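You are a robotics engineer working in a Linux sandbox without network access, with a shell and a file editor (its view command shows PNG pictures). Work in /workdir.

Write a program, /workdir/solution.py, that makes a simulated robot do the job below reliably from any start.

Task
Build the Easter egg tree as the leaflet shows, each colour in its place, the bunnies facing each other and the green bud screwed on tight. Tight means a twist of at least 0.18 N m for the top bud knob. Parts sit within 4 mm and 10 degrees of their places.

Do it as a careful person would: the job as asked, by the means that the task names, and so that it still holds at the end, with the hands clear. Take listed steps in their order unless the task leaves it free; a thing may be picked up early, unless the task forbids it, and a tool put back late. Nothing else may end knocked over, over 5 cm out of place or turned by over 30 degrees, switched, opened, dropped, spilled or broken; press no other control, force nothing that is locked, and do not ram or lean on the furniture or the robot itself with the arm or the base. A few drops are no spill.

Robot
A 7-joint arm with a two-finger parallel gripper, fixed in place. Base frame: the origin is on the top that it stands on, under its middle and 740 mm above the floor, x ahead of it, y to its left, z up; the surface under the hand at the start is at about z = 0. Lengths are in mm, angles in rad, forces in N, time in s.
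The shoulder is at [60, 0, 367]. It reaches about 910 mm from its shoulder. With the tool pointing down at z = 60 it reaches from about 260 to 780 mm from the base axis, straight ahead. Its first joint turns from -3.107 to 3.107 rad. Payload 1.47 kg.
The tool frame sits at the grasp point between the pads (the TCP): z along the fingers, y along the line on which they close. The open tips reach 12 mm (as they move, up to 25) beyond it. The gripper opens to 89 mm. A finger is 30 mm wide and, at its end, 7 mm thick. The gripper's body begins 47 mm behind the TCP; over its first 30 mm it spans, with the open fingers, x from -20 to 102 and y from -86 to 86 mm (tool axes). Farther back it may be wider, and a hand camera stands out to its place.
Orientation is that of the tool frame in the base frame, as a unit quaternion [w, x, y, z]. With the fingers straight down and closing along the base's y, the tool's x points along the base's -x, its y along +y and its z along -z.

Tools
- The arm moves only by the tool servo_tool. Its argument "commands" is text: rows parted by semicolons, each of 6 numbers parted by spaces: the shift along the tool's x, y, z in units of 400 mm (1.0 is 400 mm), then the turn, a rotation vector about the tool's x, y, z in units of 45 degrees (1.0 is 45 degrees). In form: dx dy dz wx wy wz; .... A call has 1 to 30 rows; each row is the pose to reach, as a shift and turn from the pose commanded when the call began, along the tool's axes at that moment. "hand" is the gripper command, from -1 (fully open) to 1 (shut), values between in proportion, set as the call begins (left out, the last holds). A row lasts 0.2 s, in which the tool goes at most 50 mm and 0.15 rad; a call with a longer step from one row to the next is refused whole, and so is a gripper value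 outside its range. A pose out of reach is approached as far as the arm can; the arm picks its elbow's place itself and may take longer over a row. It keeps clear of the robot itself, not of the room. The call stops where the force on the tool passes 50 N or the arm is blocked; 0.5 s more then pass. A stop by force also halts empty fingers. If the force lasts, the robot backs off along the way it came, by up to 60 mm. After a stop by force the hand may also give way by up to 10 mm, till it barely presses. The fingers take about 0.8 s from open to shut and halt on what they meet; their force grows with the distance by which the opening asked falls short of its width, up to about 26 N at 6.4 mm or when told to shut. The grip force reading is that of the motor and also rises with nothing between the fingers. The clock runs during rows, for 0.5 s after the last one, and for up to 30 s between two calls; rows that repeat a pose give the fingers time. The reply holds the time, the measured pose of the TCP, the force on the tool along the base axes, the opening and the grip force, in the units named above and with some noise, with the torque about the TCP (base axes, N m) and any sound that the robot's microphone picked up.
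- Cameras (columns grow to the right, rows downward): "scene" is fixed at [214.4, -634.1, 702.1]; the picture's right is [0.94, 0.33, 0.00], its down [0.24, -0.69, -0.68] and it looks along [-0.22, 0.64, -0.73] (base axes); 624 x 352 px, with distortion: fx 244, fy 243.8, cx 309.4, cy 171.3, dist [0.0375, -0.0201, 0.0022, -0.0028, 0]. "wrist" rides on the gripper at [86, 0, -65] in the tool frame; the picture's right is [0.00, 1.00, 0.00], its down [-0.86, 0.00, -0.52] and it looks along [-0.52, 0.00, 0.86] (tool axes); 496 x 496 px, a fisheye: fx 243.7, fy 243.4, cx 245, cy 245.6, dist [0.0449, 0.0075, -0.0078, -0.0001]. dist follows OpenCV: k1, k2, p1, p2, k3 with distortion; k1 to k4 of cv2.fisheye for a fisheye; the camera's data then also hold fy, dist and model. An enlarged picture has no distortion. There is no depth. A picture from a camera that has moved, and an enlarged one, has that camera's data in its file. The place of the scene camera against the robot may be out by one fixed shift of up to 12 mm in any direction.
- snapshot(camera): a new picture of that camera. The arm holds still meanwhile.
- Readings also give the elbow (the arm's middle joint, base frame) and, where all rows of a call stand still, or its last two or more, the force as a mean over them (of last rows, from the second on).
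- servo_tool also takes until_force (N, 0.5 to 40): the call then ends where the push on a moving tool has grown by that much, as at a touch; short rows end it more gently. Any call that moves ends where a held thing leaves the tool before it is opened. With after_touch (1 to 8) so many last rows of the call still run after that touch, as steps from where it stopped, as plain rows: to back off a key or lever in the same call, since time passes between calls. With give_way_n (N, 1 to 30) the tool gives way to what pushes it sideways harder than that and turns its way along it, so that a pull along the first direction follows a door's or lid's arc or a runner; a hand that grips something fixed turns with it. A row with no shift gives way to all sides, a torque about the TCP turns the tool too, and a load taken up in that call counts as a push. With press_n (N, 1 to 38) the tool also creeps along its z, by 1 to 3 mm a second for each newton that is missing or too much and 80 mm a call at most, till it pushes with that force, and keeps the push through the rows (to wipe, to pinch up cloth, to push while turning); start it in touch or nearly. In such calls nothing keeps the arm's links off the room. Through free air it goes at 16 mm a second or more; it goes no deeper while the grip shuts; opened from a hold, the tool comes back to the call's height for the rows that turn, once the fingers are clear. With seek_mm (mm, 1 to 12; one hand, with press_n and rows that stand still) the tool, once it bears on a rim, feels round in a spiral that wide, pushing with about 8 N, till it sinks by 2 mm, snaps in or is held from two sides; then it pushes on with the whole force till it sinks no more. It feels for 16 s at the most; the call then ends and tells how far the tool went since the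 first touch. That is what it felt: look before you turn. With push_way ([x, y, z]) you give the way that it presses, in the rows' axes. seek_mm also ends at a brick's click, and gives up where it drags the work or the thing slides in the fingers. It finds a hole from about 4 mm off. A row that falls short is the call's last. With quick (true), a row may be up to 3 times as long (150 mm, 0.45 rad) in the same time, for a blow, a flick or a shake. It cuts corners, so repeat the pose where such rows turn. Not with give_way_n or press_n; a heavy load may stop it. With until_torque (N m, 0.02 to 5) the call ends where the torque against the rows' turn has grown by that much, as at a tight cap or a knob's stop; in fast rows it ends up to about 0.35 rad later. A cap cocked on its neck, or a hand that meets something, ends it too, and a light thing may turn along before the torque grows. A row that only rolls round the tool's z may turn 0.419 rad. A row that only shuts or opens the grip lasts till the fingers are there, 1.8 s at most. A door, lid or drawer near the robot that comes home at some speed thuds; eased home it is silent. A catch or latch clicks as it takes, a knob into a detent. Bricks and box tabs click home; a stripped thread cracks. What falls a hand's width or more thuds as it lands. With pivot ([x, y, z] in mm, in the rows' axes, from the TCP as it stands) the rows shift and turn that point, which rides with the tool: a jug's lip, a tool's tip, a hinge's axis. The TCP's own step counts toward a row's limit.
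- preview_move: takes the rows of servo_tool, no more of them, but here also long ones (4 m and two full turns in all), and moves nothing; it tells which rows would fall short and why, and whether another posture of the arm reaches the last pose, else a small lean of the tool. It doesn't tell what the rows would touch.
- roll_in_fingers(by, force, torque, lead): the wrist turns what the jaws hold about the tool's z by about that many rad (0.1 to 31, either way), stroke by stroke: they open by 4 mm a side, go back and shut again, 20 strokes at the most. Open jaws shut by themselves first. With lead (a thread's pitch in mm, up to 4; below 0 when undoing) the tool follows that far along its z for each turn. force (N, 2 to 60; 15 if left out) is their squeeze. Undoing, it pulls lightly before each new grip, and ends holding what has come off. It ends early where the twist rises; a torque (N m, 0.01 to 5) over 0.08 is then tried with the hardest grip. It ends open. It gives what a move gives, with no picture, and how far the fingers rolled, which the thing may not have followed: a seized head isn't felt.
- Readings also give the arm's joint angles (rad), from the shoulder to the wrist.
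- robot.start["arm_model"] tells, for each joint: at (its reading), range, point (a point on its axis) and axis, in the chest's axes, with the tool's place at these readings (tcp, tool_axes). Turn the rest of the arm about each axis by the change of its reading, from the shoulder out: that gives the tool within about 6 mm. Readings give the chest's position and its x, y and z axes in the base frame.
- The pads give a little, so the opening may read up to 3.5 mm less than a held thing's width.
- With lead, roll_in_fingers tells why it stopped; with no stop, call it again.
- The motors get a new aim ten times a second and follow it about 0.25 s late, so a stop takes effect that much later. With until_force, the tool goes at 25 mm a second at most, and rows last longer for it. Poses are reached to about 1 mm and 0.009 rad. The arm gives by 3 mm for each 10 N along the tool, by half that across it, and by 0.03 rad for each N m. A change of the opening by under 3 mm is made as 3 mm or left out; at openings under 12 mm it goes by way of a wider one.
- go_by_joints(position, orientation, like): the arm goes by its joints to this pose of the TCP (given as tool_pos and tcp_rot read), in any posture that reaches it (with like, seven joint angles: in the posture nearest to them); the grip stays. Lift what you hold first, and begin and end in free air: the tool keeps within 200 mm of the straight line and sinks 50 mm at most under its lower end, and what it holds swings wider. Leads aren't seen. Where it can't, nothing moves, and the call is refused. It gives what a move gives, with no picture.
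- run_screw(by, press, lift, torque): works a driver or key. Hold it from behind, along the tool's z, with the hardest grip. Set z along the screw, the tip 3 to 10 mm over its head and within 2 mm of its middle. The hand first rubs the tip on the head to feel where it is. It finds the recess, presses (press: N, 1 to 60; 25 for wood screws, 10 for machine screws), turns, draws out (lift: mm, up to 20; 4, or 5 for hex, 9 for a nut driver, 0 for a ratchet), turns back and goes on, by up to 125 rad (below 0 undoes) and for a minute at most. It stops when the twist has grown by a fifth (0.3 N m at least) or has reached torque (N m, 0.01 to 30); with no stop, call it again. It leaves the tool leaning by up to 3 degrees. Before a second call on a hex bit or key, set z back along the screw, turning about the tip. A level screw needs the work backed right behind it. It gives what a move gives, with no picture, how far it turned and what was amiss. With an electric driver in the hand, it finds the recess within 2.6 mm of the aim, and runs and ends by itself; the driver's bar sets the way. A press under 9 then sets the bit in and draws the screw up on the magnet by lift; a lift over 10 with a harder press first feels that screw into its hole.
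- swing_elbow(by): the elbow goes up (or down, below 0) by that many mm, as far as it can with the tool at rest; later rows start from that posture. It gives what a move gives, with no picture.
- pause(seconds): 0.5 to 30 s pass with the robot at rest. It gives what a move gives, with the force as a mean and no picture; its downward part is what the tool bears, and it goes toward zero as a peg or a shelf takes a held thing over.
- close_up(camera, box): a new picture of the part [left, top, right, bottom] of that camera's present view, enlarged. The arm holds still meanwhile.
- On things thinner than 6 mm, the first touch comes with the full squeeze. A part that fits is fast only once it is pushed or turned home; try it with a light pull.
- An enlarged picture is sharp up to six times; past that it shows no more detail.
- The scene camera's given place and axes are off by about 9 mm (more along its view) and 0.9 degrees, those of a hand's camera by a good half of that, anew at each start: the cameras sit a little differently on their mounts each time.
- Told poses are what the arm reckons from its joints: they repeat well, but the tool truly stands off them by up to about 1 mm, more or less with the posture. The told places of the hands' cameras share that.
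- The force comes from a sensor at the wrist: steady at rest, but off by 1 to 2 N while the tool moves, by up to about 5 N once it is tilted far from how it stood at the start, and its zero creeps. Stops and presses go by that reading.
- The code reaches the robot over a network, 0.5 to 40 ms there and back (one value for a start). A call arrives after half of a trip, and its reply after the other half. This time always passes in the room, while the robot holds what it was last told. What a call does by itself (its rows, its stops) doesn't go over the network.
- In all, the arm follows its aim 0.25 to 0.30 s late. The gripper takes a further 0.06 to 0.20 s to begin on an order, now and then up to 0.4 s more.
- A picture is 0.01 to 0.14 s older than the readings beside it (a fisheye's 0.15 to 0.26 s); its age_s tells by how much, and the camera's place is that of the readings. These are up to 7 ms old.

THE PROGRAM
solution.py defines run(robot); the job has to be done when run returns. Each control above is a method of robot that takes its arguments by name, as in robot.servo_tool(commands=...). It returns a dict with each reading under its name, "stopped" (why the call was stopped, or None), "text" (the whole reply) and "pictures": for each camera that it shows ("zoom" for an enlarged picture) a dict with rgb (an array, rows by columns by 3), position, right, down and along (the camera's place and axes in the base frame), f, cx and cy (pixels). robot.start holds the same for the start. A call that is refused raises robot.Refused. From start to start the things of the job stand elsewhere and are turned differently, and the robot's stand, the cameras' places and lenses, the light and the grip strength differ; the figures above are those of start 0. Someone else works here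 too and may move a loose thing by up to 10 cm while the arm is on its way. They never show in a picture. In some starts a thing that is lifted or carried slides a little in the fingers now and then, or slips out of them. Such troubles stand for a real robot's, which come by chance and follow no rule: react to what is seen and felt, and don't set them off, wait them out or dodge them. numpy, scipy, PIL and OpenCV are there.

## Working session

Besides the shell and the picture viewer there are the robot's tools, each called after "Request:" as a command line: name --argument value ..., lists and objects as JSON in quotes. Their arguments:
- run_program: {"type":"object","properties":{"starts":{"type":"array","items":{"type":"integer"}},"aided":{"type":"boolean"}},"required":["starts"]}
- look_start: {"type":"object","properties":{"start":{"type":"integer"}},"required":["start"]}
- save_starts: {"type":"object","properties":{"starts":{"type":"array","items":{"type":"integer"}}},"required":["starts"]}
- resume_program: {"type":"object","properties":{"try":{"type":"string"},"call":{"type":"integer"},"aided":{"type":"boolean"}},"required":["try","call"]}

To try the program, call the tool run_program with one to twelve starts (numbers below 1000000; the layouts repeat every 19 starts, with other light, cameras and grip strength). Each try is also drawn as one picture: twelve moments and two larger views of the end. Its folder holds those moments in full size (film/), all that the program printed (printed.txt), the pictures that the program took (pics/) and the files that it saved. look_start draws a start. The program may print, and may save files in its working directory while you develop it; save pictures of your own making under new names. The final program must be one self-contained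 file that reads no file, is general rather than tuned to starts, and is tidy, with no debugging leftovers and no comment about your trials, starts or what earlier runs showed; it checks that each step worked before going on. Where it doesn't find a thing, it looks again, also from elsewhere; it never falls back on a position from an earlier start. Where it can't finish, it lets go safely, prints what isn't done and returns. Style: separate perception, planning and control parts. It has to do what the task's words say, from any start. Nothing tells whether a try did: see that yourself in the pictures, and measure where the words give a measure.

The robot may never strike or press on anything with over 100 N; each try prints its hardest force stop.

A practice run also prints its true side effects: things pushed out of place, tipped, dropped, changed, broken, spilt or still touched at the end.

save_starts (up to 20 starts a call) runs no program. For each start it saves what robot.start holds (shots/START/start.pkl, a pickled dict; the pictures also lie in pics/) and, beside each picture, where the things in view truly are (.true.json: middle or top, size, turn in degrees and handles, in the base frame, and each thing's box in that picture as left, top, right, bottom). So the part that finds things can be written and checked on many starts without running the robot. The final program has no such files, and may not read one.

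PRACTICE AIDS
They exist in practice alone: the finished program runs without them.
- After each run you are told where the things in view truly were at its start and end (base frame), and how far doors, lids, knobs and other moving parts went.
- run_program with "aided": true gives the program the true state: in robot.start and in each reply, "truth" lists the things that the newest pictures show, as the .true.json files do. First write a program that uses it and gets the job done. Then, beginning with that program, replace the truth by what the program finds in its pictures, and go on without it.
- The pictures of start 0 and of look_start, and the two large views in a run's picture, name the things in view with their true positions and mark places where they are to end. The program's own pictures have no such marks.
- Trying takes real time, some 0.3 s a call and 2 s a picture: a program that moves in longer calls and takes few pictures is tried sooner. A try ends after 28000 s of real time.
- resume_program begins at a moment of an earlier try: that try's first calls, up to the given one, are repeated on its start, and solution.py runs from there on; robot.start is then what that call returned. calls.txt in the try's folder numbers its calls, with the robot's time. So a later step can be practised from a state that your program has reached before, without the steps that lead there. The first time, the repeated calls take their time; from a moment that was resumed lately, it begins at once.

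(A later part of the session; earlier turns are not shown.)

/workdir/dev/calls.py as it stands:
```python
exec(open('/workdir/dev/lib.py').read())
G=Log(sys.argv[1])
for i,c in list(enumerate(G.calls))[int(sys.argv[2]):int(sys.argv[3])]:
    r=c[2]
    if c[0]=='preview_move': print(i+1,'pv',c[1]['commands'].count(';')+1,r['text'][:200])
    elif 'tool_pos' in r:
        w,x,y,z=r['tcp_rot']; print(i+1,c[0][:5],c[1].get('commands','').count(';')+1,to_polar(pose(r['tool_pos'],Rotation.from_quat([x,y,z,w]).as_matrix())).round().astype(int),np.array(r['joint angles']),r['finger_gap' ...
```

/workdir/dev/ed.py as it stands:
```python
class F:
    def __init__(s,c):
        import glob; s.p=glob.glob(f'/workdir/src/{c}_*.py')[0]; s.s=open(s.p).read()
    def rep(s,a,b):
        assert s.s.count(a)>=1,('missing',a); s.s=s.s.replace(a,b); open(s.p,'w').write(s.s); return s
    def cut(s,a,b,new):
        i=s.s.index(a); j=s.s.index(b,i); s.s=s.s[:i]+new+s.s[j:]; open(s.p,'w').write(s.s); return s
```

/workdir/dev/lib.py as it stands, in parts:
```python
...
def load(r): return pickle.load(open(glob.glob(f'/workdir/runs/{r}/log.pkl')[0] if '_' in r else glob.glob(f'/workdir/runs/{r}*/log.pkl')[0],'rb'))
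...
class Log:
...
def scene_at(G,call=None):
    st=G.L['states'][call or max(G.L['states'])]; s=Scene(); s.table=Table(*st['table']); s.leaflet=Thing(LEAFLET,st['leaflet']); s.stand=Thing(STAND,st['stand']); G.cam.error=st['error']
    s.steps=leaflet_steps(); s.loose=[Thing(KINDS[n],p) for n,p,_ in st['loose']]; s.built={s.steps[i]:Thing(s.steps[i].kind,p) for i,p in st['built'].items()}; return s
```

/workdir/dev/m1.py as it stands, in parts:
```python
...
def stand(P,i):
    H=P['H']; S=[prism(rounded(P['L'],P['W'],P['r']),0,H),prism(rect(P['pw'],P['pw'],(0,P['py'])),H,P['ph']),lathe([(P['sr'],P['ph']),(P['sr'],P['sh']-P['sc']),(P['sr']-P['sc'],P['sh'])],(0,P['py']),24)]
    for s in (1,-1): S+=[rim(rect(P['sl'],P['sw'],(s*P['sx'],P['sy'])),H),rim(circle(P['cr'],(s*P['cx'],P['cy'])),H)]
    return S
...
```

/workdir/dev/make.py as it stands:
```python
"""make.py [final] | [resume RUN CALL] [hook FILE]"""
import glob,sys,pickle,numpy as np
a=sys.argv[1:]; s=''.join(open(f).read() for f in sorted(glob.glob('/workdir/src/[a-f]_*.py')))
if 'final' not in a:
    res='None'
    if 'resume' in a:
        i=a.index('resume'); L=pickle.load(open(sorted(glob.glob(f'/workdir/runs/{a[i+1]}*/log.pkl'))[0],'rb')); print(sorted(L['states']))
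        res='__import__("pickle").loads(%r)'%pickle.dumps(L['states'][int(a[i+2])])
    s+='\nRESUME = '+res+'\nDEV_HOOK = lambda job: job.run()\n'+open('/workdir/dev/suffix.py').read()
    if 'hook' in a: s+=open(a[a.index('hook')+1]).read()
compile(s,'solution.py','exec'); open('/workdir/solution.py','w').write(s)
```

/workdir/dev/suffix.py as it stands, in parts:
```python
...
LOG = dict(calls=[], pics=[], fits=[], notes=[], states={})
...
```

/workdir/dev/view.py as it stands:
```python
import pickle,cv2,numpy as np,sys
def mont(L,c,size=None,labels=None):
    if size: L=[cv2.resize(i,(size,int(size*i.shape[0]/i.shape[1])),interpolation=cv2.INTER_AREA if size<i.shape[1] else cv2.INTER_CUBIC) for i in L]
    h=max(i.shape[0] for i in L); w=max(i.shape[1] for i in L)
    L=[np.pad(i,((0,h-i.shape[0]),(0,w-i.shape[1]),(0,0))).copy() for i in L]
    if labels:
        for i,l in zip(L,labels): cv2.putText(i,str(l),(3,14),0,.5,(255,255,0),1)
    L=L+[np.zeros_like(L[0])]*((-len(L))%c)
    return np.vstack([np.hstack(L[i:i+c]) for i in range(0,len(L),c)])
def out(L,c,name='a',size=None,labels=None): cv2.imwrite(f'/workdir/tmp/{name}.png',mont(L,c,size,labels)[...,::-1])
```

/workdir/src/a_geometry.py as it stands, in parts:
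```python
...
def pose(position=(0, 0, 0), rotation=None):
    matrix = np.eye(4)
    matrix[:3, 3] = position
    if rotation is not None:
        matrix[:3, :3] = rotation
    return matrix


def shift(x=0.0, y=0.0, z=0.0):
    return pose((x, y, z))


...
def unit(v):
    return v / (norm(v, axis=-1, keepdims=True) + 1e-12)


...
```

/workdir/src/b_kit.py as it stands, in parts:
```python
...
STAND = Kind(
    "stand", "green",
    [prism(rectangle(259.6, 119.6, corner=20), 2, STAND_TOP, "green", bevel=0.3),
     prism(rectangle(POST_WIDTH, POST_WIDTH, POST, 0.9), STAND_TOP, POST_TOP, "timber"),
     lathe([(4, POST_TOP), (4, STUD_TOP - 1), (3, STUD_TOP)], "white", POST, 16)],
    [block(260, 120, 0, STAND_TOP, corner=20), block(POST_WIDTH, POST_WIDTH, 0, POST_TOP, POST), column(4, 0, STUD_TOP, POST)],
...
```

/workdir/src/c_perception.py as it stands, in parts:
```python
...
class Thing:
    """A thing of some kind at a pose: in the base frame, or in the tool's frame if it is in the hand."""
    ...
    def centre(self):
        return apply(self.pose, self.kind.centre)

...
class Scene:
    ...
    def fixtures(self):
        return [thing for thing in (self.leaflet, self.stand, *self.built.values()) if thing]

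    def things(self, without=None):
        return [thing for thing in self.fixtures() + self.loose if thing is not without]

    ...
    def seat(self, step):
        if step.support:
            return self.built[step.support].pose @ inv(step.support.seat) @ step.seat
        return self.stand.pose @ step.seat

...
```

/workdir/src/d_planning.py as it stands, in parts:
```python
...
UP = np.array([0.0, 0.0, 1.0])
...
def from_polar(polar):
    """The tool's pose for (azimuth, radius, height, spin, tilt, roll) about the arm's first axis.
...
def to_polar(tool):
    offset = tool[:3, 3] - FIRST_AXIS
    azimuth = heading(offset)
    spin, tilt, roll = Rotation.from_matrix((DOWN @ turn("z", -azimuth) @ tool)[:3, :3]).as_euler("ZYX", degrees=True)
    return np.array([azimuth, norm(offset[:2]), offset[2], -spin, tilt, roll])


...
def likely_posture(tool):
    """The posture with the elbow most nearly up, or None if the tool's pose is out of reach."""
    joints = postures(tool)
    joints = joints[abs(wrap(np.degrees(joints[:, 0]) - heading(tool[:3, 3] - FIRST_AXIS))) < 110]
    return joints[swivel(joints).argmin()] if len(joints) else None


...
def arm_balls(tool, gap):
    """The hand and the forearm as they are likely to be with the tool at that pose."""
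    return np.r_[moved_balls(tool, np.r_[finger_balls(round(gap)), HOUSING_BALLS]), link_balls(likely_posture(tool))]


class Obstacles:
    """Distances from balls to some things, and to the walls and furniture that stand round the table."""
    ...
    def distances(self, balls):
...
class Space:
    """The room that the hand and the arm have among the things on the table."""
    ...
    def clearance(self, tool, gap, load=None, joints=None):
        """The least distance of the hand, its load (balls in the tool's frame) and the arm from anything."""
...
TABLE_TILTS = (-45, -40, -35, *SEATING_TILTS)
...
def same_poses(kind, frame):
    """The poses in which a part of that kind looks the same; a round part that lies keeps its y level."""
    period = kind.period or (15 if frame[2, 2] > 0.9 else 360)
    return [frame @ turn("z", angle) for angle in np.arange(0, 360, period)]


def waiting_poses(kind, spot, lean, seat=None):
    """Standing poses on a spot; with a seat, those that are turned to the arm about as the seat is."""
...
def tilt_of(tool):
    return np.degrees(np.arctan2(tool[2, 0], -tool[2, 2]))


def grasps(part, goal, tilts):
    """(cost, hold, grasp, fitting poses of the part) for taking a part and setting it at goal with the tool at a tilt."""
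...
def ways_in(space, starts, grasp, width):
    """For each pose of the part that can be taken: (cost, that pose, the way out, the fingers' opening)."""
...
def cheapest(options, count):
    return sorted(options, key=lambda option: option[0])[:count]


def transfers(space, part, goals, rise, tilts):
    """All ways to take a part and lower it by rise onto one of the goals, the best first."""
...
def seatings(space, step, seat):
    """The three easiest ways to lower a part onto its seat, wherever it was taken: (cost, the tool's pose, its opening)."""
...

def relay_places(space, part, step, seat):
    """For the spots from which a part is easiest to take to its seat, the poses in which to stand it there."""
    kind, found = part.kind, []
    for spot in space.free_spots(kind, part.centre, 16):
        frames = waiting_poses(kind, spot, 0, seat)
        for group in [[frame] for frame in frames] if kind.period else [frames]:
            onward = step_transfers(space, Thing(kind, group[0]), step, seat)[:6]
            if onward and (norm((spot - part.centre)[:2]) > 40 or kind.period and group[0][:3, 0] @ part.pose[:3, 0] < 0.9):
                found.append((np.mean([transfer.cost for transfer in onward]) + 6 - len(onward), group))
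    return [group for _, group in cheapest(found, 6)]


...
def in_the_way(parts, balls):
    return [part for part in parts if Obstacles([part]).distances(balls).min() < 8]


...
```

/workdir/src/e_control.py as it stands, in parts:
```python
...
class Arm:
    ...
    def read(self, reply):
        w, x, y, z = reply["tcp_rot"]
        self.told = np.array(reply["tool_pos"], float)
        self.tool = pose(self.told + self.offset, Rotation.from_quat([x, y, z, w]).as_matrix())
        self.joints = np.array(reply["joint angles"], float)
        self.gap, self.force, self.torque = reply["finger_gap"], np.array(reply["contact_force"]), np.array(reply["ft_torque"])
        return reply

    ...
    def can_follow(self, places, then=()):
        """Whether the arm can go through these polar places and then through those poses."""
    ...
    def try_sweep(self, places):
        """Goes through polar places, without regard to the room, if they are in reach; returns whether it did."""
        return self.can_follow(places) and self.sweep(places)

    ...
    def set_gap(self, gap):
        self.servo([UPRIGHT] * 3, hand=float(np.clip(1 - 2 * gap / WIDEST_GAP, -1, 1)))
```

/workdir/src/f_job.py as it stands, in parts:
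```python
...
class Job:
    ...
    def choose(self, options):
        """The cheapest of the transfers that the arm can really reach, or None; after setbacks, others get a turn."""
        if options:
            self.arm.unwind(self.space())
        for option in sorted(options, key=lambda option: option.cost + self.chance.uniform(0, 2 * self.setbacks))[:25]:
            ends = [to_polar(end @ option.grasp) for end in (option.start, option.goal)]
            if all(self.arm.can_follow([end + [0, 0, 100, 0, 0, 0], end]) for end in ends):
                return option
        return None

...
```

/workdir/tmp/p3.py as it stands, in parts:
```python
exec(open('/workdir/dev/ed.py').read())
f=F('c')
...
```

View /workdir/tmp/a.png

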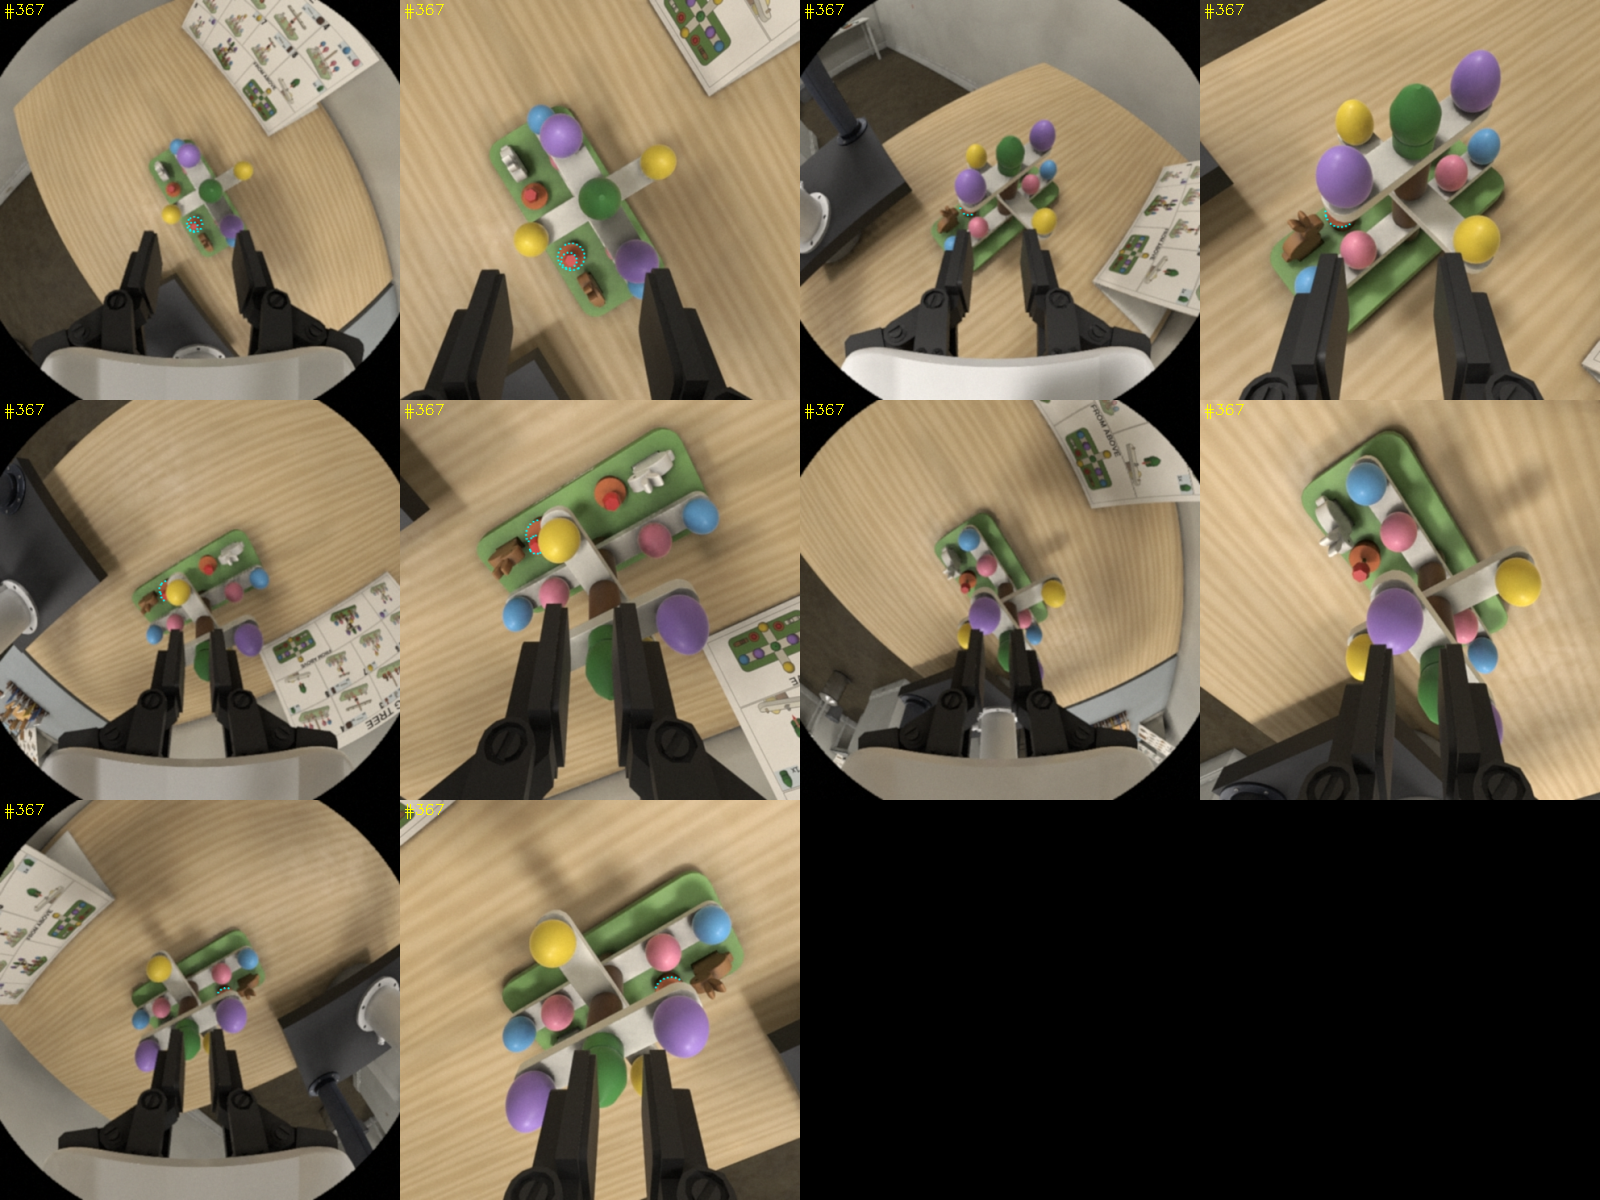

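```bash
cd /workdir; python3 - <<'EOF'
import glob,pickle,numpy as np
for f in sorted(glob.glob('/workdir/runs/0[2-5]*/log.pkl')):
    try: L=pickle.load(open(f,'rb')); C=L['calls']
    except Exception as e: continue
    g=[c[2].get('grip_force',0) for c in C if isinstance(c[2],dict) and 25<c[2].get('finger_gap',0)<33 and c[2].get('grip_force',0)>10]
    if len(g)>10: print(f.split('/')[3],'%.1f/%.1f'%(np.median(g),max(g)),end='; ')
EOF
echo; python3 - <<'EOF'
exec(open('/workdir/dev/lib.py').read())
for r,a,b in (('050_start17',792,838),('050_start9',823,841)):
    G=Log(r)
    for i in range(a,b):
        n,k,rep,t=G.calls[i]
        print(i+1,n[:5],{x:y for x,y in k.items() if x!='commands'},rep.get('ft_torque'),rep.get('contact_force'),rep.get('grip_force'),rep.get('finger_gap'))
    print(G.calls[a+2][2]['text'][-400:])
EOF
```

```text
022_start0 25.5/25.9; 023_start0 25.4/26.3; 024_start0 25.4/25.7; 025_start0 25.8/26.1; 026_start0 25.9/26.3; 028_start0 25.8/26.3; 031_start1 21.9/22.3; 032_start1 21.8/22.3; 033_start1 19.4/19.7; 034_start1 21.7/25.6; 035_start1 18.9/28.0; 036_start2 24.7/28.5; 037_start3 17.0/28.2; 037_start4 19.5/28.6; 037_start5 18.8/19.3; 037_start7 27.1/27.8; 038_start6 19.0/21.6; 039_start6 18.8/19.7; 040_start6 18.8/19.6; 041_start6 18.9/19.5; 042_start8 27.3/27.7; 043_start8 27.3/28.2; 044_start8 27.3/28.1; 045_start8 26.6/27.5; 046_start9 22.1/27.8; 047_start10 27.3/28.2; 047_start11 24.0/28.1; 047_start5 18.9/27.4; 047_start9 22.5/27.9; 049_start10 27.4/28.4; 049_start12 21.4/21.6; 049_start14 27.3/28.7; 049_start17 18.9/19.5; 049_start9 22.4/28.1; 050_start12 21.1/27.3; 050_start13 22.3/28.4; 050_start16 19.3/20.3; 050_start17 18.9/24.6; 050_start8 27.1/28.6; 050_start9 22.2/28.2; 
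793 roll_ {'by': 20, 'force': 15, 'torque': 0.18, 'lead': 1.25} [-0.12, 0.12, 0.0] [0.8, 0.8, -0.1] 0.1 45.2
794 roll_ {'by': 20, 'force': 15, 'torque': 0.18, 'lead': 1.25} [-0.21, 0.12, 0.0] [0.9, 1.4, -0.2] 0.0 45.2
795 roll_ {'by': 20, 'force': 15, 'torque': 0.18, 'lead': 1.25} [-0.2, 0.15, 0.0] [1.0, 1.4, -0.2] 0.1 45.2
796 roll_ {'by': 1.5, 'force': 60, 'torque': 0.36} [-0.19, 0.16, 0.01] [1.0, 1.4, -0.3] 0.1 45.2
797 servo {} [-0.21, 0.19, 0.0] [1.3, 1.4, -0.3] 0.0 45.2
798 servo {} [-0.21, 0.15, 0.0] [1.0, 1.4, -0.3] 0.0 45.2
799 servo {} [-0.21, 0.16, 0.0] [1.1, 1.4, -0.2] 0.1 45.2
800 servo {'hand': 1.0} [-0.24, 0.19, 0.08] [0.9, 1.6, 0.3] 24.0 30.5
801 servo {} [-0.21, 0.15, 0.23] [1.1, 1.3, 0.0] 23.9 30.5
802 servo {} [-0.2, 0.14, 0.25] [1.1, 1.3, -0.3] 23.8 30.5
803 servo {} [-0.2, 0.15, 0.27] [1.4, 1.0, 0.2] 23.6 30.5
804 servo {} [-0.25, 0.13, 0.27] [1.5, 1.2, 0.0] 23.9 30.5
805 servo {} [-0.19, 0.13, 0.28] [1.1, 1.4, 0.3] 23.6 30.5
806 servo {} [-0.21, 0.16, 0.24] [0.1, 0.6, 1.9] 24.0 30.8
807 servo {} [-0.19, 0.17, 0.2] [1.3, 1.1, 0.0] 24.4 30.8
808 servo {} [-0.21, 0.2, 0.23] [1.1, 1.4, -0.1] 24.0 30.8
809 servo {'hand': -0.018018018018018056} [-0.18, 0.21, 0.0] [1.4, 1.2, -0.3] 0.0 45.2
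810 roll_ {'by': 1.5, 'force': 60, 'torque': 0.36} [-0.23, 0.12, 0.0] [0.9, 1.6, 0.0] 0.0 45.2
811 servo {} [-0.2, 0.16, 0.01] [1.1, 1.4, -0.5] 0.0 45.2
812 servo {} [-0.21, 0.13, 0.01] [0.9, 1.4, -0.3] 0.0 45.2
813 servo {} [-0.2, 0.14, 0.01] [0.9, 1.4, -0.3] 0.1 45.2
814 servo {'hand': 1.0} [-0.2, 0.2, 0.02] [1.0, 1.4, 0.1] 24.1 30.8
815 servo {} [-0.2, 0.16, 0.18] [0.9, 1.4, -0.2] 23.8 30.5
816 servo {} [-0.18, 0.14, 0.13] [0.8, 1.4, 0.1] 23.5 30.5
817 servo {} [-0.21, 0.12, 0.17] [1.3, 1.5, -0.2] 24.4 30.5
818 servo {} [-0.22, 0.1, 0.18] [0.9, 1.5, 0.3] 23.6 30.5
819 servo {} [-0.21, 0.11, 0.23] [0.7, 1.3, 0.0] 24.0 30.5
820 servo {} [-0.2, 0.12, 0.22] [1.0, 1.4, 0.2] 24.1 30.5
821 servo {} [-0.16, 0.17, 0.22] [0.6, 0.9, 0.7] 23.7 30.5
822 servo {} [-0.14, 0.18, 0.24] [0.9, 1.2, 0.7] 24.6 30.5
823 servo {'hand': -0.018018018018018056} [-0.19, 0.13, 0.0] [0.9, 1.3, 0.1] 0.1 45.2
824 roll_ {'by': 1.5, 'force': 60, 'torque': 0.36} [-0.15, 0.1, 0.01] [0.6, 1.1, 0.2] 0.2 45.2
825 servo {} [-0.2, 0.12, 0.01] [0.7, 1.4, 0.1] 0.0 45.2
826 servo {} [-0.16, 0.08, 0.01] [0.5, 1.2, 0.2] 0.1 45.2
827 servo {} [-0.16, 0.13, 0.01] [0.8, 1.2, 0.2] 0.0 45.2
828 servo {'hand': 1.0} [-0.24, 0.12, 0.03] [0.7, 1.6, 0.7] 23.8 30.5
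829 servo {} [-0.2, 0.09, 0.18] [0.6, 1.2, 0.1] 23.9 30.5
830 servo {} [-0.18, 0.09, 0.14] [0.6, 1.0, 0.3] 23.6 30.5
831 servo {} [-0.15, 0.08, 0.17] [1.1, 1.5, -0.1] 23.8 30.5
832 servo {} [-0.18, 0.13, 0.21] [0.7, 1.1, 0.1] 23.6 30.5
833 servo {} [-0.15, 0.1, 0.25] [0.7, 1.0, 0.1] 23.6 30.5
834 servo {} [-0.16, 0.07, 0.28] [0.6, 0.7, 0.3] 24.4 30.5
835 servo {} [-0.23, 0.06, 0.29] [0.7, 1.0, 0.1] 23.3 30.5
836 servo {} [-0.19, 0.14, 0.32] [1.0, 1.3, 0.2] 24.2 30.5
837 servo {'hand': -0.018018018018018056} [-0.22, 0.1, 0.01] [0.6, 1.5, -0.2] 0.2 45.2
838 servo {'hand': -0.018018018018018056} [-0.21, 0.1, 0.01] [0.6, 1.5, 0.2] 0.1 45.2
rce: [1.0, 1.4, -0.2]
mean force: [0.93, 1.48, -0.01]
ft_torque: [-0.2, 0.15, 0.0]
finger_gap: 45.2
grip_force: 0.1
joint angles: [0.213, -0.572, 0.447, 2.869, 0.321, 0.833, 1.18]
elbow: [-61.0, -3.2, 638.9]
chest position: [0.1, -0.2, 367.0]
chest axes: [[1.0, 0.0, 0.0], [0.0, 1.0, 0.0], [0.0, 0.0, 1.0]]
fingers rolled: 2.286
strokes: 3
stopped: the twist at the wrist rose to the torque asked for
824 roll_ {'by': 20, 'force': 15, 'torque': 0.18, 'lead': 1.25} [0.01, 0.0, 0.01] [-0.2, 0.0, 0.4] 0.1 45.2
825 roll_ {'by': 20, 'force': 15, 'torque': 0.18, 'lead': 1.25} [0.02, -0.01, 0.01] [-0.2, 0.0, 0.5] 0.0 45.2
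826 roll_ {'by': 20, 'force': 15, 'torque': 0.18, 'lead': 1.25} [0.02, -0.01, 0.0] [-0.3, -0.1, 0.4] 0.1 45.2
827 roll_ {'by': 1.5, 'force': 60, 'torque': 0.36} [-0.03, 0.02, 0.01] [-0.1, 0.4, 0.3] 0.0 45.2
828 servo {} [-0.02, 0.0, 0.01] [-0.1, 0.2, 0.3] 0.1 45.2
829 servo {} [-0.03, 0.02, 0.01] [-0.1, 0.2, 0.3] 0.0 45.2
830 servo {} [-0.02, 0.0, 0.01] [-0.1, 0.2, 0.2] 0.1 45.2
831 servo {'hand': 1.0} [-0.05, 0.02, 0.02] [0.3, 0.7, 0.3] 28.2 30.4
832 servo {} [0.0, -0.02, 0.22] [-0.2, 0.0, 0.3] 28.1 30.4
833 servo {} [-0.05, -0.03, 0.22] [0.0, 0.1, 0.3] 27.2 30.4
834 servo {} [0.01, -0.02, 0.22] [-0.1, -0.1, 0.2] 27.7 30.4
835 servo {} [-0.02, -0.04, 0.26] [0.2, -0.4, 0.3] 27.8 30.4
836 servo {} [-0.07, -0.07, 0.33] [0.1, -0.2, 0.3] 28.2 30.4
837 servo {} [0.03, -0.05, 0.36] [0.3, 0.2, 0.0] 27.7 30.4
838 servo {} [-0.02, -0.05, 0.36] [-0.5, -0.1, 0.4] 27.9 30.4
839 servo {} [-0.02, 0.0, 0.28] [-0.2, -0.7, 0.2] 28.2 30.4
840 servo {'hand': -0.018018018018018056} [-0.03, -0.04, 0.0] [-0.4, 0.3, 0.1] 0.1 45.2
841 servo {'hand': -0.018018018018018056} [-0.03, -0.02, 0.01] [-0.3, 0.4, 0.2] 0.0 45.2
[-0.3, -0.1, 0.4]
mean force: [-0.24, -0.03, 0.36]
ft_torque: [0.02, -0.01, 0.0]
finger_gap: 45.2
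grip_force: 0.1
joint angles: [0.136, -0.466, 0.557, 2.784, 0.356, 0.792, 1.672]
elbow: [-35.0, 15.0, 649.1]
chest position: [-0.1, -0.0, 366.9]
chest axes: [[1.0, 0.0, 0.0], [0.0, 1.0, 0.0], [0.0, 0.0, 1.0]]
fingers rolled: 2.321
strokes: 3
stopped: the twist at the wrist rose to the torque asked for
```

```bash
cd /workdir; grep "plan\|TROUBLE\|BUILT" runs/050_start16/notes.txt | sed -n 14,34p | cut -c1-140; cat > tmp/e19.py <<'EOF'
exec(open('/workdir/dev/lib.py').read())
G=Log('050_start16'); s=scene_at(G,649); step=next(x for x in s.steps if x not in s.built); seat=s.seat(step)
print(step.kind.name,seat[:3,3],[(p.kind.name,p.centre.round()) for p in s.loose])
part=next(p for p in s.loose if p.kind is step.kind); sp=Space(s.things(part),s.table)
print('seatings',[(round(c,1),to_polar(t).round()) for c,t,g in seatings(sp,step,seat)])
for cost,hold,grasp,starts in grasps(part,waiting_poses(part.kind,np.array([300,-300,0]),0)[0],TABLE_TILTS):
    print(round(cost,1),round(tilt_of(starts[0]@grasp)),[(round(c,1),to_polar(st@grasp).round()) for c,st,w,o in cheapest(ways_in(sp,starts,grasp,hold.width),2)])
EOF
python3 tmp/e19.py; python3 dev/calls.py 050_start16 535 594 | cut -c1-150 | head -30
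```

```text
[369] plan pink egg  c3.2 hold (0, 0, 16.5) [-76 430  31   1 -12] [-12 233  86  84 -12] 
[400] BUILT pink egg 
[404] plan pink egg  c2.7 hold (0, 0, 16.5) [ -25  617   31 -125  -12] [-41 252  91 -67  -9] 
[410] TROUBLE in take the pink egg is not where it was
[469] plan pink egg  c3.5 hold (0, 0, 16.5) [-32 590  31 -73 -25] [-41 252  89 -67 -22] 
[501] BUILT pink egg 
[505] plan blue egg  c2.1 hold (0, 0, 16.5) [-85 496  30  10 -12] [ -1 244  88  43 -12] 
[534] BUILT blue egg 
[545] plan none of 9
[553] plan none of 6
[561] plan none of 6
[569] plan none of 6
[577] plan none of 6
[585] plan none of 6
[593] plan none of 6
[593] TROUBLE in build no blue egg can be brought to its place
[660] plan none of 9
[668] plan none of 6
[676] plan none of 6
[684] plan none of 6
[692] plan none of 6
blue egg [ 235.05 -210.54   60.39] [('short branch', array([238., 110.,   9.])), ('medium branch', array([ 68., 279.,   9.])), ('bud', array([303., 314.,  14.])), ('long sleeve', array([157., 181.,  23.])), ('long sleeve', array([402., 143.,  24.])), ('blue egg', array([ 116., -151.,   21.])), ('yellow egg', array([ 297., -572.,   21.])), ('yellow egg', array([ 471., -229.,   20.])), ('purple egg', array([ 354., -415.,   21.])), ('purple egg', array([ 173., -308.,   20.]))]
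seatings [(np.float64(1.2), array([-51., 274.,  92., -57.,  -9.,   1.])), (np.float64(1.5), array([-50., 275.,  92., -28.,  -9.,  -1.])), (np.float64(2.1), array([-50., 273.,  90., -58.,   3.,   1.]))]
1.7 -45 []
1.3 -40 []
1.0 -35 []
0.5 -25 []
0.1 -12 []
0.0 0 []
0.1 12 []
0.5 25 []
1.0 35 []
1.7 45 []
2.5 55 [(np.float64(3.3), array([-71., 166.,  29., 131.,  55.,  -0.]))]
3.2 63 [(np.float64(1.9), array([-72., 167.,  28., 132.,  63.,  -0.]))]
4.2 72 []
536 servo 12 [ -1 345 380  43 -10   0] [-0.75 -0.45  0.67  2.21  0.14  1.41 -0.91] 41.7 [0.3, -0.1, 0.1] 
537 pv 5 would fall short: row 5 (row 5: the arm would meet the robot's body; short by 100.0 mm and 0.0 rad; another posture of the arm reaches the la
538 pv 5 would fall short: row 5 (row 5: the arm would meet the robot's body; short by 98.0 mm and 0.0 rad; another posture of the arm reaches the las
539 pv 5 would fall short: row 5 (row 5: the arm would meet the robot's body; short by 100.0 mm and 0.0 rad; another posture of the arm reaches the la
540 pv 5 would fall short: row 5 (row 5: the arm would meet the robot's body; short by 98.0 mm and 0.0 rad; another posture of the arm reaches the las
541 pv 5 would fall short: row 5 (row 5: the arm would meet the robot's body; short by 100.0 mm and 0.0 rad; another posture of the arm reaches the la
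542 pv 5 would fall short: row 5 (row 5: the arm would meet the robot's body; short by 98.0 mm and 0.0 rad; another posture of the arm reaches the las
543 pv 5 would fall short: row 5 (row 5: the arm would meet the robot's body; short by 92.0 mm and 0.0 rad; another posture of the arm reaches the las
544 pv 5 would fall short: row 5 (row 5: the arm would meet the robot's body; short by 92.0 mm and 0.0 rad; another posture of the arm reaches the las
545 pv 5 would fall short: row 5 (row 5: the arm would meet the robot's body; short by 92.0 mm and 0.0 rad; another posture of the arm reaches the las
546 pv 1 every row is in reach
547 servo 4 [ -1 345 380  43 -10   0] [-0.75 -0.45  0.67  2.21  0.15  1.41 -0.92] 41.7 [0.3, 0.0, 0.2] 
548 pv 5 would fall short: row 5 (row 5: the arm would meet the robot's body; short by 94.0 mm and 0.0 rad; another posture of the arm reaches the las
549 pv 5 would fall short: row 5 (row 5: the arm would meet the robot's body; short by 94.0 mm and 0.0 rad; another posture of the arm reaches the las
550 pv 5 would fall short: row 5 (row 5: the arm would meet the robot's body; short by 94.0 mm and 0.0 rad; another posture of the arm reaches the las
551 pv 5 would fall short: row 5 (row 5: the arm would meet the robot's body; short by 94.0 mm and 0.0 rad; another posture of the arm reaches the las
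552 pv 5 would fall short: row 5 (row 5: the arm would meet the robot's body; short by 94.0 mm and 0.0 rad; another posture of the arm reaches the las
553 pv 5 would fall short: row 5 (row 5: the arm would meet the robot's body; short by 94.0 mm and 0.0 rad; another posture of the arm reaches the las
554 pv 1 every row is in reach
555 servo 4 [ -1 345 380  43 -10   0] [-0.74 -0.46  0.67  2.21  0.15  1.41 -0.92] 41.7 [0.4, 0.1, 0.2] 
556 pv 5 would fall short: row 5 (row 5: the arm would meet the robot's body; short by 97.0 mm and 0.0 rad; another posture of the arm reaches the las
557 pv 5 would fall short: row 5 (row 5: the arm would meet the robot's body; short by 97.0 mm and 0.0 rad; another posture of the arm reaches the las
558 pv 5 would fall short: row 5 (row 5: the arm would meet the robot's body; short by 97.0 mm and 0.0 rad; another posture of the arm reaches the las
559 pv 5 would fall short: row 5 (row 5: the arm would meet the robot's body; short by 96.0 mm and 0.0 rad; another posture of the arm reaches the las
560 pv 5 would fall short: row 5 (row 5: the arm would meet the robot's body; short by 96.0 mm and 0.0 rad; another posture of the arm reaches the las
561 pv 5 would fall short: row 5 (row 5: the arm would meet the robot's body; short by 96.0 mm and 0.0 rad; another posture of the arm reaches the las
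562 pv 1 every row is in reach
563 servo 4 [ -1 345 380  43 -10   0] [-0.74 -0.45  0.67  2.21  0.15  1.41 -0.92] 41.7 [0.6, 0.1, 0.0] 
564 pv 5 would fall short: row 5 (row 5: the arm would meet the robot's body; short by 94.0 mm and 0.0 rad; another posture of the arm reaches the las
565 pv 5 would fall short: row 5 (row 5: the arm would meet the robot's body; short by 94.0 mm and 0.0 rad; another posture of the arm reaches the las
```

```bash
cd /workdir; cat >> tmp/e19.py <<'EOF'
print('empty'); sp=Space(s.fixtures(),s.table)
for t in transfers(sp,part,same_poses(part.kind,part.pose),40,TABLE_TILTS)[:40:3]:
    tool=t.start@t.grasp
    print(round(t.cost,1),to_polar(tool).round(),round(sp.clearance(tool,t.opening),1),likely_posture(tool),[p.kind.name for p in in_the_way([p for p in s.loose if p is not part],arm_balls(tool,t.opening))])
sp=Space([],None) if 0 else sp
for tilt in (-40,-35,-25):
  for spin in (-40,-20,0,20,40):
    tool=from_polar((-70,163,30,spin,tilt,0)); j=likely_posture(tool); print(tilt,spin,round(sp.clearance(tool,45),1),j)
print(G.calls[536][2]['would fall short'])
EOF
python3 tmp/e19.py | sed -n '/empty/,$p'
```

```text
empty
-40 -40 -1.6 [-1.48  0.44  0.    2.71  0.44  0.7   0.  ]
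-40 -20 -9.2 [-1.34  0.45 -0.01  2.67  0.22  0.72  0.  ]
-40 0 -9.2 [-1.22  0.45 -0.    2.66 -0.    0.73  0.  ]
-40 20 -6.8 [-1.1   0.45  0.01  2.67 -0.22  0.72  0.  ]
-40 40 -18.7 [-0.96  0.44 -0.    2.71 -0.44  0.7   0.  ]
-35 -40 -2.0 [-1.47  0.38  0.02  2.78  0.47  0.59  0.  ]
-35 -20 -9.7 [-1.33  0.39 -0.    2.75  0.24  0.62  0.  ]
-35 0 -9.6 [-1.22  0.39 -0.    2.74 -0.    0.62  0.  ]
-35 20 -6.2 [-1.11  0.39  0.    2.75 -0.24  0.62  0.  ]
-35 40 -17.6 [-0.97  0.38 -0.02  2.78 -0.47  0.59  0.  ]
-25 -40 -5.9 [-1.48  0.29  0.13  2.91  0.56  0.37  0.  ]
-25 -20 -8.9 [-1.34  0.3   0.05  2.89  0.28  0.39  0.  ]
-25 0 -7.8 [-1.22  0.3  -0.    2.89  0.    0.39  0.  ]
-25 20 -3.8 [-1.11  0.3  -0.05  2.89 -0.28  0.39  0.  ]
-25 40 -18.4 [-0.96  0.29 -0.13  2.91 -0.56  0.37  0.  ]
row 5 (row 5: the arm would meet the robot's body; short by 100.0 mm and 0.0 rad; another posture of the arm reaches the last pose)
```

```bash
cd /workdir; cat dev/h_stand.py | head -20; cat > dev/h_pv.py <<'EOF'
def DEV_HOOK(job):
    arm = job.arm
    azimuth, reach, _, *attitude = arm.polar
    arm.try_sweep([np.r_[azimuth, reach, 400, attitude], np.r_[azimuth, 350, 400, attitude]])
    arm.try_sweep([np.array([-1, 345, 380, 43, -10, 0.])])
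    arm.set_gap(45)
    sp = Space([Thing(STAND, shift(2000, 0, 0))], None)
    for spin, tilt in ((132, 63), (131, 55), (150, 55), (160, 63), (110, 63), (-20, -35), (-45, -35), (-60, -25), (-75, -12)):
        tool = from_polar((-71, 165, 29, spin, tilt, 0)); out = []
        for way in (UP * 100, unit(UP - tool[:3, 2] * 4) * 65, unit(UP - tool[:3, 2] * 4) * 120):
            places = [to_polar(pose(way) @ tool) + [0, 0, 60, 0, 0, 0], to_polar(pose(way) @ tool), to_polar(pose(way * 0.5) @ tool), to_polar(pose(way * 0.2) @ tool), to_polar(tool)]
            arm.can_follow(places); r = LOG['calls'][-1]
            out.append((r[1]['commands'].count(';') + 1, r[2].get('would fall short', 'ok').replace("the arm would meet the robot's body", 'body').replace('another posture of the arm reaches the last pose', 'other')[:70]))
        print(spin, tilt, round(sp.clearance(tool, 45)), likely_posture(tool), out)
EOF
python3 dev/make.py hook dev/h_pv.py
```

```text
def DEV_HOOK(job):
    job.look_round(); arm, scene = job.arm, job.scene
    if abs(scene.stand.pose[0, 3] - 468) > 10: return
    grasps = [shift(*POST, 168) @ turn("z", a) @ DOWN for a in (0, 180)]
    grasp = min(grasps, key=lambda g: abs(to_polar(scene.stand.pose @ g)[3]))
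    arm.set_gap(30); arm.travel(job.space(), shift(0, 0, 65) @ scene.stand.pose @ grasp)
    views = [arm.wide_view(), arm.view_of(apply(scene.stand.pose, [(*POST, 100), (*POST, 194)]))]
    scene.track_stand(views, 3)
    arm.line_to(scene.stand.pose @ grasp, 5, until_force=4); note('f', arm.force, arm.torque)
    arm.set_gap(0); note('gap', arm.gap, arm.force, arm.torque * 100)
    for i in range(5): arm.follow([shift(0, 0, 2) @ arm.tool]); note('lift', arm.tool[2, 3], arm.force, arm.torque * 100)
    arm.wide_view()
    best = None
    for dx, dy, a in itertools.product(range(-100, 101, 20), range(-100, 101, 20), (-35, 35)):
        if 60 < np.hypot(dx, dy) < 85:
            goal = shift(dx, dy) @ scene.stand.pose @ turn("z", a); o = Obstacles([t for t in scene.things() if t is not scene.stand])
            c = min(o.distances(moved_balls(shift(dx * k, dy * k) @ scene.stand.pose @ turn("z", a * k), part_balls(STAND))).min() for k in (0.3, 0.6, 1))
            if best is None or c > best[0]: best = (c, goal)
    note('goal', best[0], _vec(inv(scene.stand.pose) @ best[1])); goal = best[1]
```

Request:
run_program --starts '[16]'

```text
start 16: the program ran to its end; ended at 14 s after 34 calls; force stops 0; side effects: none; picture: runs/051_start16/film.png
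truly, at the start (base frame, mm): tree stand middle [250.0, -102.0, 97.0], turned -108.0 degrees; short trunk sleeve middle [207.0, 408.0, 11.0], turned 122.0 degrees; long branch middle [406.0, -62.0, 12.0], turned 77.0 degrees; painted egg middle [621.0, -260.0, 21.0], turned 63.0 degrees; painted egg middle [167.0, -412.0, 21.0], turned 80.0 degrees; painted egg middle [116.0, -150.0, 21.0], turned -82.0 degrees; painted egg middle [99.0, -492.0, 21.0], turned 8.0 degrees; long trunk sleeve middle [401.0, 144.0, 25.0], turned 173.0 degrees; medium branch middle [68.0, 279.0, 12.0], turned -89.0 degrees; painted egg middle [297.0, -570.0, 21.0], turned -113.0 degrees; painted egg middle [471.0, -228.0, 21.0], turned 172.0 degrees; long trunk sleeve middle [156.0, 182.0, 25.0], turned 107.0 degrees; short branch middle [238.0, 110.0, 12.0], turned -165.0 degrees; painted egg middle [355.0, -414.0, 21.0], turned 165.0 degrees; painted egg middle [174.0, -307.0, 21.0], turned 65.0 degrees; wooden bunny middle [309.0, -348.0, 38.0], turned -106.0 degrees
truly, at the end (base frame, mm): tree stand middle [250.0, -102.0, 97.0], turned -108.0 degrees; short trunk sleeve middle [207.0, 408.0, 11.0], turned 122.0 degrees; long branch middle [406.0, -62.0, 12.0], turned 77.0 degrees; painted egg middle [621.0, -260.0, 21.0], turned 63.0 degrees; painted egg middle [167.0, -412.0, 21.0], turned 80.0 degrees; painted egg middle [116.0, -150.0, 21.0], turned -82.0 degrees; painted egg middle [99.0, -492.0, 21.0], turned 8.0 degrees; long trunk sleeve middle [401.0, 144.0, 25.0], turned 173.0 degrees; medium branch middle [68.0, 279.0, 12.0], turned -89.0 degrees; painted egg middle [297.0, -570.0, 21.0], turned -113.0 degrees; painted egg middle [471.0, -228.0, 21.0], turned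 172.0 degrees; long trunk sleeve middle [156.0, 182.0, 25.0], turned 107.0 degrees; short branch middle [238.0, 110.0, 12.0], turned -165.0 degrees; painted egg middle [355.0, -414.0, 21.0], turned 165.0 degrees; painted egg middle [174.0, -307.0, 21.0], turned 65.0 degrees; wooden bunny middle [309.0, -348.0, 38.0], turned -106.0 degrees
132 63 12 [-1.9  0.7  0.2  2.4  0.2  1.1 -3. ] [(7, 'row 5, 6, 7 (row 5: body; short by 48.0 mm and 0.0 rad; other)'), (8, 'ok'), (8, 'ok')]
131 55 6 [-1.9  0.6  0.2  2.5  0.3  0.9 -3. ] [(7, 'row 5, 6, 7 (row 5: body; short by 45.0 mm and 0.0 rad; other)'), (8, 'ok'), (8, 'ok')]
150 55 16 [-1.7  0.7  0.2  2.5  0.1  1.  -3. ] [(7, 'row 5, 6, 7 (row 5: body; short by 34.0 mm and 0.0 rad; other)'), (8, 'ok'), (8, 'ok')]
160 63 17 [-1.6  0.8  0.2  2.3  0.   1.2 -3. ] [(7, 'row 5, 6, 7 (row 5: body; short by 25.0 mm and 0.0 rad; other)'), (8, 'ok'), (8, 'ok')]
110 63 -4 [-2.2  0.7  0.3  2.5  0.4  1.  -3. ] [(7, 'row 5, 6, 7 (row 5: body; short by 49.0 mm and 0.0 rad; other)'), (8, 'ok'), (8, 'ok')]
-20 -35 14 [-1.3  0.4 -0.   2.7  0.2  0.6  0. ] [(8, 'row 6, 7, 8 (row 6: body; short by 35.0 mm and 0.0 rad; other)'), (8, 'ok'), (8, 'ok')]
-45 -35 -3 [-1.5  0.4  0.   2.8  0.5  0.6  0. ] [(9, 'row 7, 8, 9 (row 7: body; short by 42.0 mm and 0.0 rad; other)'), (9, 'ok'), (9, 'ok')]
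-60 -25 -17 [-1.5  0.3  0.1  2.9  1.   0.4 -0.1] [(9, 'row 7, 8, 9 (row 7: body; short by 45.0 mm and 0.0 rad; no clear postu'), (9, 'row 8, 9 (row 8: body; short by 21.0 mm and 0.0 rad; no clear posture '), (9, 'row 8, 9 (row 8: body; short by 9.0 mm and 0.0 rad; no clear posture r')]
-75 -12 -21 [-1.9  0.4  0.2  3.1 -0.5 -0.2  1.3] [(9, 'row 7, 8, 9 (row 7: body; short by 48.0 mm and 0.0 rad; no clear postu'), (9, 'row 6, 7, 8, 9 (row 6: body; short by 39.0 mm and 0.0 rad; no clear po'), (9, 'row 7, 8, 9 (row 7: body; short by 35.0 mm and 0.0 rad; no clear postu')]
34 calls 1 pics 7s (robot 7s)
```

```bash
cd /workdir; python3 - <<'EOF'
exec(open('/workdir/dev/ed.py').read())
F('f').rep('''            ends = [to_polar(end @ option.grasp) for end in (option.start, option.goal)]
            if all(self.arm.can_follow([end + [0, 0, 100, 0, 0, 0], end]) for end in ends):
''','''            ends = [(option.way_out, option.start @ option.grasp), (UP, option.goal @ option.grasp)]
            if all(self.arm.can_follow([to_polar(pose(way * 100) @ tool), to_polar(tool)]) for way, tool in ends):
''')
F('d').rep('''def relay_places(''','''def pickings(space, part):
    """All ways to take a part, wherever it is to go: (cost, the tool's pose, its opening)."""
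    return [(cost + effort, start @ grasp, opening) for cost, hold, grasp, starts in grasps(part, part.pose, TABLE_TILTS)
            for effort, start, _, opening in ways_in(space, starts, grasp, hold.width + hold.overhang)]


def relay_places(''')
EOF
cat > tmp/e20.py <<'EOF'
exec(open('/workdir/dev/lib.py').read())
for r in sys.argv[1:]:
    G=Log(r); ks=sorted(G.L['states']); s=scene_at(G,[k for k in ks if G.L['states'][k]['built']][0]); t=time.time(); o=[]
    for part in s.loose:
        last=max(i for i,x in enumerate(s.steps) if x.kind is part.kind)
        tree=[Thing(x.kind,s.stand.pose@x.seat) for x in s.steps[:last]]
        if Obstacles([s.stand]).distances(np.array([[*part.centre,150+part.kind.radius]]))[0]>50 and np.hypot(part.centre[0]-60,part.centre[1])<680: continue
        b=[c for c,_,_ in cheapest(pickings(Space([s.leaflet,s.stand,*tree],s.table),part),3)]
        if len(b)<3 or b[-1]>3:
            a=[c for c,_,_ in cheapest(pickings(Space([s.leaflet,s.stand],s.table),part),3)]
            o.append((part.kind.name,part.centre[:2].round(),np.round(a,1),np.round(b,1)))
    print(r,round(time.time()-t),*o,sep='\n   ',flush=True)
EOF
(python3 tmp/e20.py 050_start16 050_start8 050_start9 050_start12 050_start13 050_start17 049_start10 > tmp/o1.txt &
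python3 tmp/e20.py 049_start14 047_start5 047_start11 037_start3 037_start4 036_start2 037_start7 041_start6 > tmp/o2.txt; wait); cat tmp/o1.txt tmp/o2.txt
```

```text
050_start16
   12
   ('blue egg', array([ 116., -152.]), array([1.7, 1.9, 2.3]), array([5.2, 5.4]))
050_start8
   12
   ('bud', array([373., 734.]), array([1.4, 1.5, 5.5]), array([1.4, 1.5, 5.5]))
050_start9
   11
   ('bud', array([374., 700.]), array([ 8.7,  9.7, 11.9]), array([ 8.7,  9.7, 11.9]))
050_start12
   13
050_start13
   10
050_start17
   12
049_start10
   9
   ('bud', array([371., -37.]), array([ 8.1, 10.2, 10.5]), array([ 8.1, 10.2, 10.5]))
049_start14
   13
047_start5
   10
047_start11
   9
037_start3
   13
037_start4
   17
   ('yellow egg', array([  59., -152.]), array([0.6, 1.3, 1.3]), array([6.8]))
036_start2
   10
037_start7
   11
   ('bud', array([ 72., 254.]), array([ 8.6,  9.1, 10. ]), array([ 8.6,  9.1, 10. ]))
   ('purple egg', array([154.,  52.]), array([4.6, 4.8, 5.2]), array([ 4.9,  9.6, 10.4]))
041_start6
   11
   ('bud', array([440.,  62.]), array([7.8, 8.6, 8.7]), array([9.3, 9.4, 9.5]))
```

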